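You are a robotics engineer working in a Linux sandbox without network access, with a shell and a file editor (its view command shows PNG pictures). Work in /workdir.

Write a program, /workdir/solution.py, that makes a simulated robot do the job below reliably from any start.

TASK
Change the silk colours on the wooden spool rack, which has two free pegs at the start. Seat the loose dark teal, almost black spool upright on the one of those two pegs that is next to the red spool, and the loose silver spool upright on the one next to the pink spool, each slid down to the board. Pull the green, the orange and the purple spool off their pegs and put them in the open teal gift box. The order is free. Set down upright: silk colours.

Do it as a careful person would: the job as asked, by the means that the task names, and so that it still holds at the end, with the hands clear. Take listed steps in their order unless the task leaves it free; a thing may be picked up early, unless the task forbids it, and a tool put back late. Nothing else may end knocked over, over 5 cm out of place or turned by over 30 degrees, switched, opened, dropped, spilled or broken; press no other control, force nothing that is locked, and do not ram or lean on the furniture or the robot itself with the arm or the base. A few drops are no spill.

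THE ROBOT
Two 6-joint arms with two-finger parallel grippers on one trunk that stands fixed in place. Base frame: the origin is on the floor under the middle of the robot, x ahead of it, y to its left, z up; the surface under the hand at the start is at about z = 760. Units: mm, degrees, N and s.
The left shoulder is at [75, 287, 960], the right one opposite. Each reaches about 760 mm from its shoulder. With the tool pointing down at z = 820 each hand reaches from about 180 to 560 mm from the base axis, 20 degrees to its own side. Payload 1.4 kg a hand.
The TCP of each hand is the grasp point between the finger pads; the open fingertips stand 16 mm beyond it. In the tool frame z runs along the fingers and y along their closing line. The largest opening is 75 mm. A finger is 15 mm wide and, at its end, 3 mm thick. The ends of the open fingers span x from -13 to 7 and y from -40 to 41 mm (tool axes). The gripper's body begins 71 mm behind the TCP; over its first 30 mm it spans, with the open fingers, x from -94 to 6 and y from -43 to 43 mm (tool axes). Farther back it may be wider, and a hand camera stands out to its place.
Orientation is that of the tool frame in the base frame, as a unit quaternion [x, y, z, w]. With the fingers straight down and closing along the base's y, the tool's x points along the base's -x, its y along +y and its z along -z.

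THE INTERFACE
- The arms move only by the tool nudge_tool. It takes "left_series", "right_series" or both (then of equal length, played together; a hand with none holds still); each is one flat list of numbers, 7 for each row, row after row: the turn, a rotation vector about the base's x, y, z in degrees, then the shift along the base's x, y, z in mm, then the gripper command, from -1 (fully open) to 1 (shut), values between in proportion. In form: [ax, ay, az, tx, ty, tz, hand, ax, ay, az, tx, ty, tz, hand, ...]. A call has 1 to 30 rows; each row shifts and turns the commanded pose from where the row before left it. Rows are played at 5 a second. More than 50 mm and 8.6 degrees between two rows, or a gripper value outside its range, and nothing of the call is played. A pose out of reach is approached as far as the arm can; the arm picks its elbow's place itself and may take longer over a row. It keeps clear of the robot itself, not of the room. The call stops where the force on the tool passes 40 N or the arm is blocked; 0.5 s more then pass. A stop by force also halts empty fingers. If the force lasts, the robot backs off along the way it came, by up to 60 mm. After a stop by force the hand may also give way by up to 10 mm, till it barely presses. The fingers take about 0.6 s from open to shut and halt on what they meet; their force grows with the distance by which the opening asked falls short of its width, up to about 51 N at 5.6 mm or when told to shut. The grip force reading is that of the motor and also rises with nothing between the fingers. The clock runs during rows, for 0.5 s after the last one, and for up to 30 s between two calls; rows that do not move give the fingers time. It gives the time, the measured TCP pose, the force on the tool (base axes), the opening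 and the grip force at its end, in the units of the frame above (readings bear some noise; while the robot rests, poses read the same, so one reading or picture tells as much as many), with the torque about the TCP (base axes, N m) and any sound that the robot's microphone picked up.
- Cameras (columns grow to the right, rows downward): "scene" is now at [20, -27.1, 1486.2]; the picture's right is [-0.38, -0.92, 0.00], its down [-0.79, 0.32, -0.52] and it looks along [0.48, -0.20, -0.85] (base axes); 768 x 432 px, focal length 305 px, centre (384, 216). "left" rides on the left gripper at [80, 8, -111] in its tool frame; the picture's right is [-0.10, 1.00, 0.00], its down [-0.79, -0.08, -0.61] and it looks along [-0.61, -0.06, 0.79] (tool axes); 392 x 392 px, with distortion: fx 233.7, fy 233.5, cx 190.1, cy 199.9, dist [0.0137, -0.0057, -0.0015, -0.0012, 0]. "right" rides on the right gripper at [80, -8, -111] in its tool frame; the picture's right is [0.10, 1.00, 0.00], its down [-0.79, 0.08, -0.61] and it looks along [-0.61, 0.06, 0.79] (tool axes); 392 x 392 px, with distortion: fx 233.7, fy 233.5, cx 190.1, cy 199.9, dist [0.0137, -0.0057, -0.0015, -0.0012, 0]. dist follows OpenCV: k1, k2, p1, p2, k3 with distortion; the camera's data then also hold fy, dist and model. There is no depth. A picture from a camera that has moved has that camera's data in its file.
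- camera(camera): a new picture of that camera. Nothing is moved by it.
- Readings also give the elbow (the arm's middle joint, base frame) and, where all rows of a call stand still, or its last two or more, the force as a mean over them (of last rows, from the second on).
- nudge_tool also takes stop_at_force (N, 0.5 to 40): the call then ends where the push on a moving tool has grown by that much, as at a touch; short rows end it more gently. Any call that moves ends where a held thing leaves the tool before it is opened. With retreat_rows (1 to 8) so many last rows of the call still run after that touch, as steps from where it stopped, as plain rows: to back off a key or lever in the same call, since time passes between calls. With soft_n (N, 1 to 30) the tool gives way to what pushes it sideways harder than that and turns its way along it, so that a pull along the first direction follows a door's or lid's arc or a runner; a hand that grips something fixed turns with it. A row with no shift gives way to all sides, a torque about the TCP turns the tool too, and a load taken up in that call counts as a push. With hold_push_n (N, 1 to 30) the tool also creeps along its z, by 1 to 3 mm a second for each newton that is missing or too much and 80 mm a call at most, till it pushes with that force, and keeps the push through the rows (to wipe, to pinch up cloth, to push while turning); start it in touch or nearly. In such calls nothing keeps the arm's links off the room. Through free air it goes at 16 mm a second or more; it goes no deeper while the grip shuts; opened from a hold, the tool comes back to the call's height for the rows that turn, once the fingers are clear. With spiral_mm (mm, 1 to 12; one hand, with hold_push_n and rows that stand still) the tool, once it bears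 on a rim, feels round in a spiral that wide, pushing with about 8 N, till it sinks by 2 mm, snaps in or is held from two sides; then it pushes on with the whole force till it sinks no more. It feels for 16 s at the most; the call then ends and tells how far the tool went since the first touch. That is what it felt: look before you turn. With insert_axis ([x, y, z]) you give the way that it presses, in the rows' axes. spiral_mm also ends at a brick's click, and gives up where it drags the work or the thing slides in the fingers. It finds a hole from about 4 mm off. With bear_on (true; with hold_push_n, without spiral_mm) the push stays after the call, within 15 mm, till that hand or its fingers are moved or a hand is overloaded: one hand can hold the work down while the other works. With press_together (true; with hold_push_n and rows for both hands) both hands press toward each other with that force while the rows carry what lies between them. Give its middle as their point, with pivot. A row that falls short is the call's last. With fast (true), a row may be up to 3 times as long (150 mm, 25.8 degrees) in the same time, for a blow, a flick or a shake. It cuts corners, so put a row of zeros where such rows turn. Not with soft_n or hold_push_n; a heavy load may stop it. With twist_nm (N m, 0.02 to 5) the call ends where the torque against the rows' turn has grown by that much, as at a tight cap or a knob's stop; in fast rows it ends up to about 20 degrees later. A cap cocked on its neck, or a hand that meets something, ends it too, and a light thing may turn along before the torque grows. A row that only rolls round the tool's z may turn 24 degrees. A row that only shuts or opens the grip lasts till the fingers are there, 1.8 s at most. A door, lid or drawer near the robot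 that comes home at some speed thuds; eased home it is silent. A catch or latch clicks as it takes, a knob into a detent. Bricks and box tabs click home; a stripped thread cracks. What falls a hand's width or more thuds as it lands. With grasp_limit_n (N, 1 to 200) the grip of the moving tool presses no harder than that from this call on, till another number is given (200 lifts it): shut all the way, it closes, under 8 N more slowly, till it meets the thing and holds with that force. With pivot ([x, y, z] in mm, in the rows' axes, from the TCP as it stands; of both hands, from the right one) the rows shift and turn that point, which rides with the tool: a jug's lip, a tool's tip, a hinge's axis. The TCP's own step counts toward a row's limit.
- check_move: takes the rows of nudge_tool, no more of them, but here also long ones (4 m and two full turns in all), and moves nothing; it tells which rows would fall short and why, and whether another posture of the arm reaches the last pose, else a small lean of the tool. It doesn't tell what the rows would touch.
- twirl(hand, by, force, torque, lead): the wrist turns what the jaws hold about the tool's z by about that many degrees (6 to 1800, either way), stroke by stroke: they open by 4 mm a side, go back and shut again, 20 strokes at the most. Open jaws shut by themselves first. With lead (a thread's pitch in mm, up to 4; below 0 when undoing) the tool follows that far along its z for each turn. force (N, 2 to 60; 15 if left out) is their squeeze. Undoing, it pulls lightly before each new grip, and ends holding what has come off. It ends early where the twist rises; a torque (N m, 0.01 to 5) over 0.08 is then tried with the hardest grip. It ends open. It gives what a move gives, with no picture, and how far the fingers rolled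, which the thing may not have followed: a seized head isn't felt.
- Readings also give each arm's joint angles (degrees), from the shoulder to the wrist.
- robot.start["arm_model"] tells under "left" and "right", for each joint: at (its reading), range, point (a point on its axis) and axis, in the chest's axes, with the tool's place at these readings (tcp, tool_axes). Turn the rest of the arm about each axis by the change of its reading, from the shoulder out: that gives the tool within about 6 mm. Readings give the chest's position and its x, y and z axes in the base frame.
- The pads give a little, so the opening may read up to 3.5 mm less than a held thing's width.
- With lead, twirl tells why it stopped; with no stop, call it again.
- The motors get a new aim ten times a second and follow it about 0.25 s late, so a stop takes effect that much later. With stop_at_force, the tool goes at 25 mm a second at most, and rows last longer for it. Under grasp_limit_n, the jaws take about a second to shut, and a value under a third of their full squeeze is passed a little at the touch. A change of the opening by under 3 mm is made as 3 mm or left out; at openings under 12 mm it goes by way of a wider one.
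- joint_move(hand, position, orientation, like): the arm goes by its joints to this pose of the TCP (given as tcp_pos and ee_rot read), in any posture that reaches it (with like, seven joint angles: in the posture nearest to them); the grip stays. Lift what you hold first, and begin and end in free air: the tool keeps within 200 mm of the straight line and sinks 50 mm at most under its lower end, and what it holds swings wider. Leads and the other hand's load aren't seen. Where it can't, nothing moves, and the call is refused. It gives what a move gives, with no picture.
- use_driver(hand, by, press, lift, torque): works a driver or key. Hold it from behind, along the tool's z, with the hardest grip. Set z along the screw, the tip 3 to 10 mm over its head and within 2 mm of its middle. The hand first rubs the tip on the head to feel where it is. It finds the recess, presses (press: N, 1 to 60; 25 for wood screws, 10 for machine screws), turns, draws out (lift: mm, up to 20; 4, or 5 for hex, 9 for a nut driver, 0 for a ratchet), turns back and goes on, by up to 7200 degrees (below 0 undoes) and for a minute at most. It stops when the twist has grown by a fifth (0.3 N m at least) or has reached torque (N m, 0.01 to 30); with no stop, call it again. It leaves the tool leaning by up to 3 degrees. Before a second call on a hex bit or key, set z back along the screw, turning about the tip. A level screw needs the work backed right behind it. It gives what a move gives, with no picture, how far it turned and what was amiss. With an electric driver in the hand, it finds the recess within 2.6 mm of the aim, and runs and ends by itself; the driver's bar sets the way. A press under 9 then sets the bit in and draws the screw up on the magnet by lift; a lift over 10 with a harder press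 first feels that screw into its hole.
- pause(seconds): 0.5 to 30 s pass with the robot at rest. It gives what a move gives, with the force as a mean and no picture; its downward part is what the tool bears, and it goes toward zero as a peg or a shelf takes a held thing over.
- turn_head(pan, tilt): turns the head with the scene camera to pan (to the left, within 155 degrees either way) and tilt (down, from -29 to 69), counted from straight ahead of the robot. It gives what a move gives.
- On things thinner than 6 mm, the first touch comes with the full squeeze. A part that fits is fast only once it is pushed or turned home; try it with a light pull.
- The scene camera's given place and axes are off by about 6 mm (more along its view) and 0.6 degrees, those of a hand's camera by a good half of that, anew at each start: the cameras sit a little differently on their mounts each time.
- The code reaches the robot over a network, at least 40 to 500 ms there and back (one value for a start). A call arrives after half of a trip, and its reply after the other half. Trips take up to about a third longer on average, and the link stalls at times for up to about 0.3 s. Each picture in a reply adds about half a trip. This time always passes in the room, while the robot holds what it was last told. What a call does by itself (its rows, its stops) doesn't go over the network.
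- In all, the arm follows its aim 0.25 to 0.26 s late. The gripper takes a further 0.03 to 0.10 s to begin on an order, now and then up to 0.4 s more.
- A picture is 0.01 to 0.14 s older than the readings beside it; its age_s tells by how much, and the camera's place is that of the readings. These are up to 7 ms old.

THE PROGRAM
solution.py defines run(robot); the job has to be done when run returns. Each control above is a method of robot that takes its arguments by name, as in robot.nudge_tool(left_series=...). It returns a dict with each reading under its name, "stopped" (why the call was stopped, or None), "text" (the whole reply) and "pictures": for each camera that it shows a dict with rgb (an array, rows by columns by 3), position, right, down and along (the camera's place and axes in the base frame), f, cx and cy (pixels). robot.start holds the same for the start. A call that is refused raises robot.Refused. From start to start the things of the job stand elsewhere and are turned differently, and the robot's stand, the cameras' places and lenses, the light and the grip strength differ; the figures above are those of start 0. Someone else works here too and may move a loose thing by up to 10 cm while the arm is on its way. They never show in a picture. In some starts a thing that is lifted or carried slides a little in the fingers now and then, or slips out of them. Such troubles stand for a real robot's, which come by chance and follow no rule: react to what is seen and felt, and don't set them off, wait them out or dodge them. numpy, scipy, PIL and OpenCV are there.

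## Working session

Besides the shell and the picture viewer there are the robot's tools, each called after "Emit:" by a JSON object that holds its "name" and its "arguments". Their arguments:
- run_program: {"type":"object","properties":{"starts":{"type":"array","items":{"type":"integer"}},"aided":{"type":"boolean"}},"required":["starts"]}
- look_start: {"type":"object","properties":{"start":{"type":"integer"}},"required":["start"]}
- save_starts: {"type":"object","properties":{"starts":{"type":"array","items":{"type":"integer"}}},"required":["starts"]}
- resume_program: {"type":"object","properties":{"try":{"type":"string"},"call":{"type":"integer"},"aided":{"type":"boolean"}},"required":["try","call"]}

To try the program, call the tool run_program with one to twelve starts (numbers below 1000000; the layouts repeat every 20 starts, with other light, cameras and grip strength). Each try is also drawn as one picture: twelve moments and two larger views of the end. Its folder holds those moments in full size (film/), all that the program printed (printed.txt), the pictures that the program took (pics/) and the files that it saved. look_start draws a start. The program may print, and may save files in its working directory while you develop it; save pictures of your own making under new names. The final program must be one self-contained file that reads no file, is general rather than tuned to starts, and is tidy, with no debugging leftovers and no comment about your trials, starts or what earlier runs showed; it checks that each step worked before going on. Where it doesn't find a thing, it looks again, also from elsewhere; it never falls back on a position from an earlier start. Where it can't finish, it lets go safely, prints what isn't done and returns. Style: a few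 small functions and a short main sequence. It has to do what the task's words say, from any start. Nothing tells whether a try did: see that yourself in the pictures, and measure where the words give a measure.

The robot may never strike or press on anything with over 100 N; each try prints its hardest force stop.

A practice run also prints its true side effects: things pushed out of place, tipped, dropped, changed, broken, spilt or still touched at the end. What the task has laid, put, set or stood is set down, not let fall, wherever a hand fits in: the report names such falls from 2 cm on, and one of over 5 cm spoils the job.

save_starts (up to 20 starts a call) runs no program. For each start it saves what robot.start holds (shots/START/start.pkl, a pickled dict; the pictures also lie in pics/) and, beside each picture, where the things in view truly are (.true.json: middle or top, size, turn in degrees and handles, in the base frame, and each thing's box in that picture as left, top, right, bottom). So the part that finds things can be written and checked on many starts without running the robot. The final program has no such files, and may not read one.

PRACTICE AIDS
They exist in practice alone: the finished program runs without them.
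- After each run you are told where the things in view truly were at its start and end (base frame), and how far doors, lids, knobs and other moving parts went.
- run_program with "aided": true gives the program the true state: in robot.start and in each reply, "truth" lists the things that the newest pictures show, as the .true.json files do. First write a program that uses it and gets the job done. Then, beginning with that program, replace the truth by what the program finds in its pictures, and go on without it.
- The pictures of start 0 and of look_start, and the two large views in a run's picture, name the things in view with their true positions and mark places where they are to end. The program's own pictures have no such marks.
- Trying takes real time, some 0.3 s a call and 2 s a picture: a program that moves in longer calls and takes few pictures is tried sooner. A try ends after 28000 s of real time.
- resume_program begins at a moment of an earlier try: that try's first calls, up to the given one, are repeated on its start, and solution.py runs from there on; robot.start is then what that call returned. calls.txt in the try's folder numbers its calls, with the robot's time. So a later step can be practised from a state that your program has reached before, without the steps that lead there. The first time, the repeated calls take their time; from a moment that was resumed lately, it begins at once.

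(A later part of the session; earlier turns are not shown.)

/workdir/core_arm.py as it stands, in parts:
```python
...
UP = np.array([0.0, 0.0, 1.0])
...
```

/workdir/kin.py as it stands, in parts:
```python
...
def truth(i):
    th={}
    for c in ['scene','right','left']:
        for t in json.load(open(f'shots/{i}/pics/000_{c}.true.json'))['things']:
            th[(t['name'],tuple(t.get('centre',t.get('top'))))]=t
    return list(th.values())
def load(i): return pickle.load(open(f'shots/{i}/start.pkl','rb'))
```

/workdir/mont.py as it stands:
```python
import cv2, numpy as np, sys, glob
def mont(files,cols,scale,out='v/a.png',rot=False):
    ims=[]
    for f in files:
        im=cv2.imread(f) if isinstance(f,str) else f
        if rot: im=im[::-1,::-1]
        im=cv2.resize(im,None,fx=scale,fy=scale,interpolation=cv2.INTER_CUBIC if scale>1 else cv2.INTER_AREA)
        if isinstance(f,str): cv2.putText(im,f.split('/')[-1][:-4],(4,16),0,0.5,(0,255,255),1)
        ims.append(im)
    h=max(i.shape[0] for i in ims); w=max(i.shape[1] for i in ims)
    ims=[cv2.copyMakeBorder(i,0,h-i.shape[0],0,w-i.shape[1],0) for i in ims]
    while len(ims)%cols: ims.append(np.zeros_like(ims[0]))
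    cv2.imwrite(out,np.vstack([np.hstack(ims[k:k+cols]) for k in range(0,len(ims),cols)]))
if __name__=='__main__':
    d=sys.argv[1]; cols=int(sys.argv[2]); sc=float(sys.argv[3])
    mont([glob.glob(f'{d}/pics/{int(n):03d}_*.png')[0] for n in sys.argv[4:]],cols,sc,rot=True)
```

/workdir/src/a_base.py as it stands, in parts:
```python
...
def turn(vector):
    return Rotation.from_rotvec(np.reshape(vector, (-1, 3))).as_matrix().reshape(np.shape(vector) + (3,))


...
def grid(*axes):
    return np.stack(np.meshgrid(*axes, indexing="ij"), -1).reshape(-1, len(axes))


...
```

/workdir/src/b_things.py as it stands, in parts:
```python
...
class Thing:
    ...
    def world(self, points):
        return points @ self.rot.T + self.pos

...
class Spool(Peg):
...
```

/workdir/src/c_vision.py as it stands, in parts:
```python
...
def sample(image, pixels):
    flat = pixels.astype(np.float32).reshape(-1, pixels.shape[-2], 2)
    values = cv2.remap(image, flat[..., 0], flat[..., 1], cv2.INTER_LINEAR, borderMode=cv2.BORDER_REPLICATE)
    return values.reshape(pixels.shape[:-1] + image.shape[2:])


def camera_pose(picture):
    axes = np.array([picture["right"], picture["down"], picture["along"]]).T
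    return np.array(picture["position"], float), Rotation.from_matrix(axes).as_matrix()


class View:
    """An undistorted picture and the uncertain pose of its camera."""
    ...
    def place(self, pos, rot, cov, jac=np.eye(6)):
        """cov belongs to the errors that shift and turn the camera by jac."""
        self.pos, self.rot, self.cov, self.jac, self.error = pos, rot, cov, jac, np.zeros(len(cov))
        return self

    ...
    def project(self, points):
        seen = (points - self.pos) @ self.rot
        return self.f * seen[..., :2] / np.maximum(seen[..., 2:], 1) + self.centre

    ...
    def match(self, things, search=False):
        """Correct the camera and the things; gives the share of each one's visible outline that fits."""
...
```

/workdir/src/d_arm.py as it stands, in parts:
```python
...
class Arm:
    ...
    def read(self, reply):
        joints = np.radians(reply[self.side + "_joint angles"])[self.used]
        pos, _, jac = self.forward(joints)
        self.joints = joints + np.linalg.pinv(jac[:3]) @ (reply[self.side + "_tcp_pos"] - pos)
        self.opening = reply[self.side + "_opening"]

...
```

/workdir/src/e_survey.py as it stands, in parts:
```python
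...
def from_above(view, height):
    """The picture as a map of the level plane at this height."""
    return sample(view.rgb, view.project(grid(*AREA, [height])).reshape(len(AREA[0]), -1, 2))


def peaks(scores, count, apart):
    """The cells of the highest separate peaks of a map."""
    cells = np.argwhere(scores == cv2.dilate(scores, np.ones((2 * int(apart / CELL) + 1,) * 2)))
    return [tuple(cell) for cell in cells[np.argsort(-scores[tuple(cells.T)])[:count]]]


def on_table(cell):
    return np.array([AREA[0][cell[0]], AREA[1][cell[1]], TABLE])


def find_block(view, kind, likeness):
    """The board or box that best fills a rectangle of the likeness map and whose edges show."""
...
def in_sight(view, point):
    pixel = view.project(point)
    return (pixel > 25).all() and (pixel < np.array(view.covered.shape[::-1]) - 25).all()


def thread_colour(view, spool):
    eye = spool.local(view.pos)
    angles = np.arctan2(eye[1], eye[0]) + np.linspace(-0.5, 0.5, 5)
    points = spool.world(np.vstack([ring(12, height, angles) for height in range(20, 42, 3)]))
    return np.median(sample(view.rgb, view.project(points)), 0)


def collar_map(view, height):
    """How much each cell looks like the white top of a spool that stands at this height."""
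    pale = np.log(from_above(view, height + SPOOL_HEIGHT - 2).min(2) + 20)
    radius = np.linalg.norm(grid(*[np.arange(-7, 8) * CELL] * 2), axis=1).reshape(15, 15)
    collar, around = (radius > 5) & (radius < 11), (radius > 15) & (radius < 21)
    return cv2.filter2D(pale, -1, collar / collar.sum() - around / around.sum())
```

View /workdir/v/a.png

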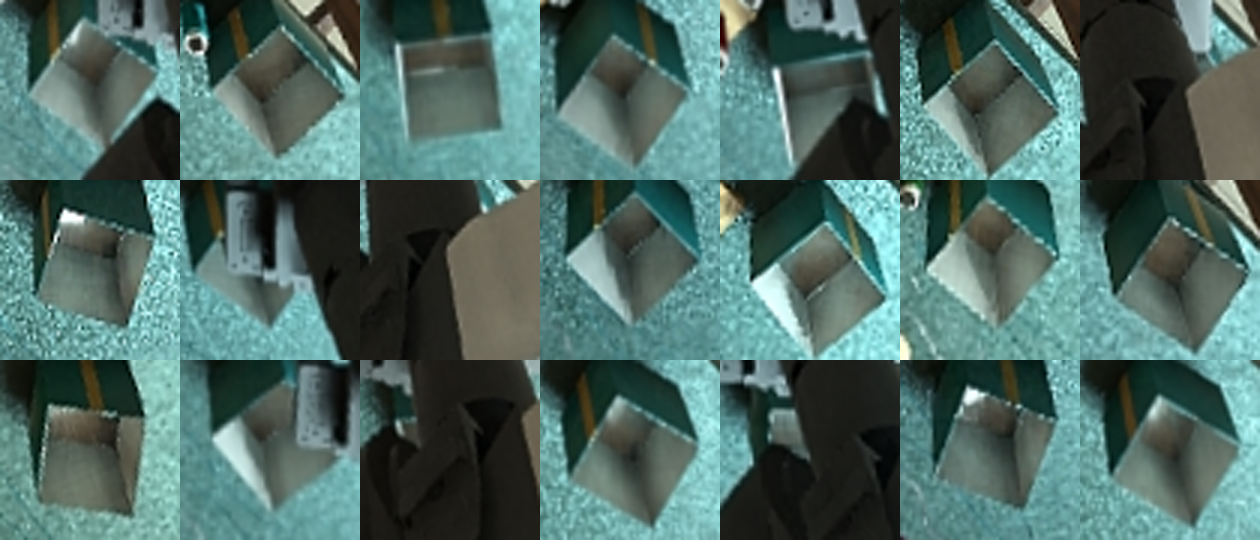

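```bash
cd /workdir; cat > t12.py <<'E'
import pickle,time,sys
import kin
src=''.join(open(f'src/{n}.py').read() for n in('a_base','b_things','c_vision','d_arm','e_survey')); exec(src)
from mont import mont
np.set_printoptions(precision=2,suppress=True,linewidth=200)
ims=[]
pics=[(i,kin.load(i)['pictures']['scene']) for i in (0,1,2,5,6,9,10,14,16,17)]+[(17,pickle.load(open('runs/005_start17/scene.pkl','rb'))[1]['pictures']['scene'])]
for i,pic in pics:
    th=kin.truth(i); v=View(pic).place(*camera_pose(pic),np.zeros((6,6)))
    h,s,val=hsv(from_above(v,774)); wood=(h>22)&(h<52)&(s>.25)&(s<.75)&(val>.3)
    sc,b=find_block(v,Board,wood); t=[t for t in th if t['name']=='spool rack'][0]
    if b.rot[0,0]>0: b.rot=b.rot@turn(np.pi*UP)
    b.cov*=0; sp=[Spool(p,doubt=[1.5,1.5,0,0,0,0,0]) for p in b.world(SITES)]
    v.place(v.pos,v.rot,np.diag(np.r_[6,6,8,.01,.01,.01]**2)); f=v.match([b]+sp); v.cov*=0
    cm=collar_map(v,774); at=lambda m,p: float(sample(m,((p[1::-1]-[-650,150])/3)[None])[0])
    print(i,' '.join('%d/%.2f/%.2f'%tuple(hsv(thread_colour(v,s))) for s in sp))
    print('   ',' '.join('%.1f/%.1f'%(f.get(s,0),at(cm,s.pos)) for s in sp))
    cm=collar_map(v,760); o=[]
    tr=np.array([x['centre'][:2] for x in th if x['name']=='spare silk spool'])+b.pos[:2]-t['centre'][:2]
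    for c in peaks(cm,40,15):
        s=Spool(on_table(c),doubt=[3,3,0,0,0,0,0])
        if not in_sight(v,s.pos) or b.gap(s.pos[None])<10 or min(np.linalg.norm(v.project(s.pos+57*UP)-v.project(x.pos+57*UP)) for x in sp)<4: continue
        q=v.match([s]).get(s,0); d=np.linalg.norm(tr-s.pos[:2],axis=1).min()
        if d<10 or q>.6: o.append(('*%.0f '%d if d<10 else '')+'%.1f/%.1f '%(q,cm[c])+'%d/%.2f/%.2f'%tuple(hsv(thread_colour(v,s))))
    print('   ',o)
    c=v.project(b.pos).astype(int); ims.append(cv2.getRectSubPix(v.rgb[...,::-1].astype(np.uint8),(190,130),(float(c[0]-25),float(c[1]))))
mont(ims,4,2.1)
E
python3 t12.py
```

```text
0 1/0.94/0.20 36/0.46/0.42 37/0.90/0.23 35/0.46/0.52 358/0.30/0.20 224/0.93/0.21 119/0.80/0.16 22/0.99/0.28 290/0.80/0.13 187/0.15/0.41 37/0.44/0.24 17/0.92/0.10
    0.9/0.7 0.2/0.2 0.9/0.3 0.5/0.2 0.8/-0.2 1.0/0.5 0.9/0.5 0.9/0.5 0.9/0.4 0.2/0.0 0.9/0.3 1.0/0.6
    ['0.6/0.8 177/0.36/0.47', '0.6/0.8 178/0.33/0.76', '0.6/0.7 187/0.01/1.00', '*2 0.7/0.6 175/0.93/0.28', '0.6/0.6 177/0.44/0.22', '*3 0.9/0.6 37/0.19/0.17']
1 1/0.97/0.19 37/0.40/0.37 36/0.93/0.20 34/0.39/0.32 349/0.71/0.25 224/0.93/0.16 114/0.90/0.11 19/0.99/0.23 173/0.12/0.40 45/0.75/0.24 39/0.42/0.25 16/0.92/0.11
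    1.0/0.3 0.3/0.4 1.0/0.3 0.3/0.1 0.7/0.5 1.0/0.5 1.0/0.3 0.8/0.4 0.6/0.2 0.7/0.2 0.8/0.2 1.0/0.6
    ['*4 1.0/1.0 171/0.94/0.19', '*1 1.0/0.6 35/0.28/0.14', '0.7/0.6 59/0.11/0.17', '0.6/0.6 44/0.30/0.09', '0.6/0.5 173/0.38/0.39']
2 3/0.98/0.20 44/0.43/0.49 40/0.89/0.21 40/0.43/0.49 338/0.73/0.25 226/0.90/0.21 117/0.92/0.13 22/0.98/0.26 287/0.84/0.12 45/0.96/0.26 50/0.33/0.22 21/0.83/0.13
    1.0/0.4 0.4/0.1 1.0/0.5 0.3/0.2 0.9/0.4 0.9/0.4 1.0/0.6 0.9/0.5 0.9/0.4 0.9/0.5 0.9/0.3 0.9/0.7
    ['0.6/0.8 208/0.15/0.57', '*1 0.9/0.8 48/0.20/0.13', '0.7/0.7 51/0.08/0.47', '*1 0.9/0.5 170/0.90/0.24', '0.6/0.5 75/0.19/0.11']
5 1/0.97/0.18 39/0.33/0.53 38/0.89/0.21 40/0.43/0.40 340/0.81/0.23 223/0.90/0.17 117/0.83/0.13 20/0.97/0.25 181/0.16/0.43 45/0.97/0.25 41/0.42/0.23 19/0.89/0.11
    1.0/0.2 0.4/0.2 1.0/0.3 0.6/-0.6 1.0/0.2 1.0/0.3 1.0/0.4 1.0/0.4 0.2/-0.0 0.9/0.2 0.9/0.1 0.8/0.2
    ['*2 0.9/0.6 35/0.22/0.12']
6 1/0.62/0.17 38/0.44/0.38 38/0.89/0.19 36/0.49/0.41 342/0.79/0.22 225/0.92/0.18 116/0.87/0.12 19/0.98/0.25 299/0.78/0.11 41/1.00/0.26 44/0.22/0.13 14/0.86/0.08
    0.6/0.2 0.3/0.2 0.9/0.4 0.2/0.2 0.9/0.5 1.0/0.3 1.0/0.5 0.9/0.4 1.0/0.4 0.7/0.4 0.5/0.1 1.0/0.5
    ['*0 0.7/0.6 169/0.91/0.22', '*2 0.9/0.6 38/0.23/0.14']
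9 0/0.93/0.20 39/0.44/0.42 39/0.90/0.19 38/0.48/0.45 335/0.70/0.31 45/0.22/0.16 118/0.87/0.11 21/0.99/0.28 296/0.77/0.12 178/0.13/0.39 41/0.38/0.22 127/0.08/0.17
    1.0/0.4 0.5/0.2 0.9/0.4 0.5/0.2 0.5/0.1 0.5/0.2 1.0/0.5 1.0/0.6 1.0/0.6 0.4/0.0 0.4/-0.1 0.3/0.3
    ['0.6/0.8 157/0.21/0.45', '0.7/0.6 166/0.27/0.37', '*6 1.0/0.5 34/0.23/0.14']
10 1/0.98/0.18 43/0.41/0.35 40/0.93/0.17 38/0.48/0.37 342/0.79/0.17 207/0.22/0.13 121/0.88/0.12 21/0.98/0.22 283/0.86/0.12 46/0.99/0.22 189/0.21/0.38 21/0.84/0.09
    0.9/0.7 0.5/0.2 1.0/0.4 0.4/0.3 1.0/0.3 0.4/-0.4 1.0/0.6 1.0/0.6 1.0/0.4 1.0/0.4 0.4/-0.5 0.8/0.1
    ['*3 0.9/0.6 58/0.15/0.11', '0.6/0.5 181/0.38/0.64', '*4 0.8/0.5 172/0.98/0.17']
14 0/0.96/0.21 35/0.48/0.46 35/0.93/0.22 33/0.53/0.55 39/0.30/0.16 224/0.88/0.15 113/0.93/0.11 17/0.98/0.25 305/0.80/0.12 100/0.09/0.22 134/0.08/0.34 16/0.95/0.12
    0.9/0.5 0.2/0.2 1.0/0.1 0.3/0.2 0.3/0.1 1.0/0.5 1.0/0.3 0.9/0.4 0.7/0.3 0.6/0.2 0.5/0.1 0.8/0.4
    ['0.8/0.7 150/0.25/0.36', '0.6/0.6 58/0.14/0.20']
16 1/0.95/0.19 38/0.46/0.47 36/0.92/0.20 35/0.53/0.44 344/0.78/0.23 224/0.90/0.15 117/0.87/0.13 19/0.99/0.23 291/0.81/0.12 41/0.99/0.25 43/0.32/0.26 24/0.58/0.09
    0.9/0.4 0.4/0.2 0.9/0.4 0.2/0.2 1.0/0.4 1.0/0.5 1.0/0.6 0.9/0.4 0.9/0.4 1.0/0.4 0.7/0.3 0.7/0.5
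    ['0.6/0.8 161/0.56/0.18', '*2 0.9/0.5 36/0.30/0.14', '0.7/0.5 173/0.12/0.30']
17 1/0.95/0.23 39/0.42/0.46 37/0.88/0.23 37/0.48/0.50 343/0.75/0.25 224/0.91/0.19 117/0.86/0.15 21/0.99/0.27 293/0.80/0.12 182/0.16/0.48 41/0.38/0.23 16/0.89/0.10
    0.9/0.4 0.2/0.1 0.9/0.4 0.4/0.2 0.8/0.1 0.9/0.5 0.9/0.6 0.9/0.6 0.9/0.5 0.3/-0.0 0.9/0.3 0.9/0.6
    ['0.6/0.9 219/0.24/0.22', '*3 0.9/0.6 39/0.24/0.18', '*2 0.8/0.5 169/0.96/0.22']
17 1/0.97/0.20 39/0.44/0.45 38/0.89/0.26 36/0.48/0.51 343/0.77/0.26 223/0.90/0.19 117/0.86/0.14 21/0.99/0.26 291/0.75/0.15 43/0.99/0.30 36/0.42/0.25 19/0.92/0.11
    0.9/0.4 0.3/0.2 0.9/0.5 0.4/0.2 0.9/0.4 0.9/0.5 0.9/0.7 0.9/0.6 0.8/0.5 0.9/0.5 1.0/0.3 0.9/0.6
    ['*2 0.9/0.6 170/0.96/0.22', '0.6/0.6 42/0.41/0.55', '*2 0.9/0.5 40/0.20/0.18']
```

View /workdir/v/a.png

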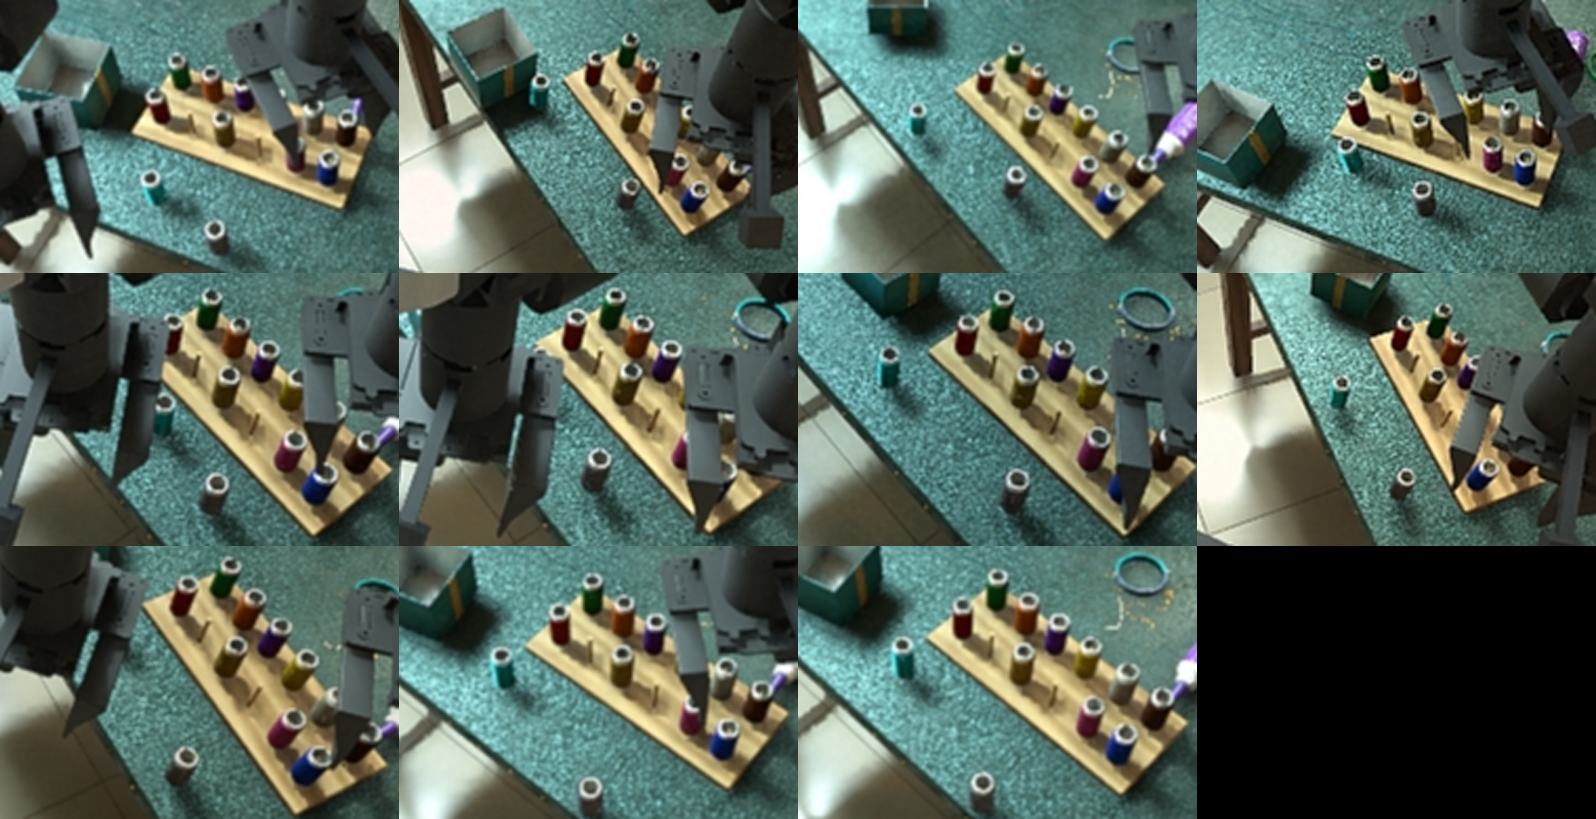

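```bash
cd /workdir; cat > t12.py <<'E'
import pickle,time,sys
import kin
src=''.join(open(f'src/{n}.py').read() for n in('a_base','b_things','c_vision','d_arm','e_survey')); exec(src)
np.set_printoptions(precision=2,suppress=True,linewidth=200)
pics=[(i,kin.load(i)['pictures']['scene']) for i in (0,1,2,5,6,9,10,14,16,17)]+[(17,pickle.load(open('runs/005_start17/scene.pkl','rb'))[1]['pictures']['scene'])]
C=[];W=[];S={0:[],1:[]};T=[]
for i,pic in pics:
    th=kin.truth(i); v=View(pic).place(*camera_pose(pic),np.zeros((6,6)))
    h,s,val=hsv(from_above(v,774)); wood=(h>22)&(h<52)&(s>.25)&(s<.75)&(val>.3)
    sc,b=find_block(v,Board,wood); t=[t for t in th if t['name']=='spool rack'][0]
    if b.rot[0,0]>0: b.rot=b.rot@turn(np.pi*UP)
    b.cov*=0; sp=[Spool(p,doubt=[1.5,1.5,0,0,0,0,0]) for p in b.world(SITES)]
    v.place(v.pos,v.rot,np.diag(np.r_[6,6,8,.01,.01,.01]**2)); f=v.match([b]+sp); v.cov*=0
    w=np.percentile(sample(v.rgb,v.project(b.world(grid(np.arange(-140,141,10),np.arange(-55,56,10),[14])))),75,axis=0); W.append(w)
    g=np.array([170,145,95])/w
    C.append([thread_colour(v,s)*g for s in sp])
    tr=[np.array(x['centre'][:2])+b.pos[:2]-t['centre'][:2] for x in th if x['name']=='spare silk spool']
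    for p in tr:
        s=Spool(np.r_[p,760],doubt=[3,3,0,0,0,0,0])
        if v.match([s]).get(s,0)>.7: S[int(hsv(thread_colour(v,s))[1]>.6)].append(thread_colour(v,s)*g)
print(np.array(W).T); print(np.median(C,0).round().tolist()); print(np.array(S[0]).T.round(),np.array(S[1]).T.round())
E
python3 t12.py
```

```text
[[211.15 197.56 200.23 196.72 192.1  201.74 171.31 214.24 194.49 206.63 209.42]
 [193.52 176.02 190.66 183.36 173.99 183.65 161.11 184.29 172.55 192.42 194.02]
 [143.67 126.08 139.19 134.79 126.5  133.07 117.8  129.86 122.01 140.51 142.65]]
[[42.0, 3.0, 2.0], [93.0, 72.0, 43.0], [45.0, 28.0, 4.0], [99.0, 74.0, 42.0], [51.0, 12.0, 20.0], [4.0, 12.0, 31.0], [5.0, 25.0, 3.0], [55.0, 18.0, 1.0], [24.0, 5.0, 22.0], [57.0, 42.0, 2.0], [51.0, 40.0, 25.0], [24.0, 8.0, 2.0]]
[[34. 31. 29. 27. 31. 30. 27. 31. 31. 38. 37.]
 [29. 26. 25. 22. 27. 26. 25. 26. 26. 32. 32.]
 [23. 19. 19. 17. 20. 20. 19. 19. 19. 24. 24.]] [[ 3.  5.  4.  4.  1.  5.  2.  2.]
 [39. 46. 46. 46. 39. 53. 41. 42.]
 [31. 36. 35. 35. 31. 42. 31. 32.]]
```

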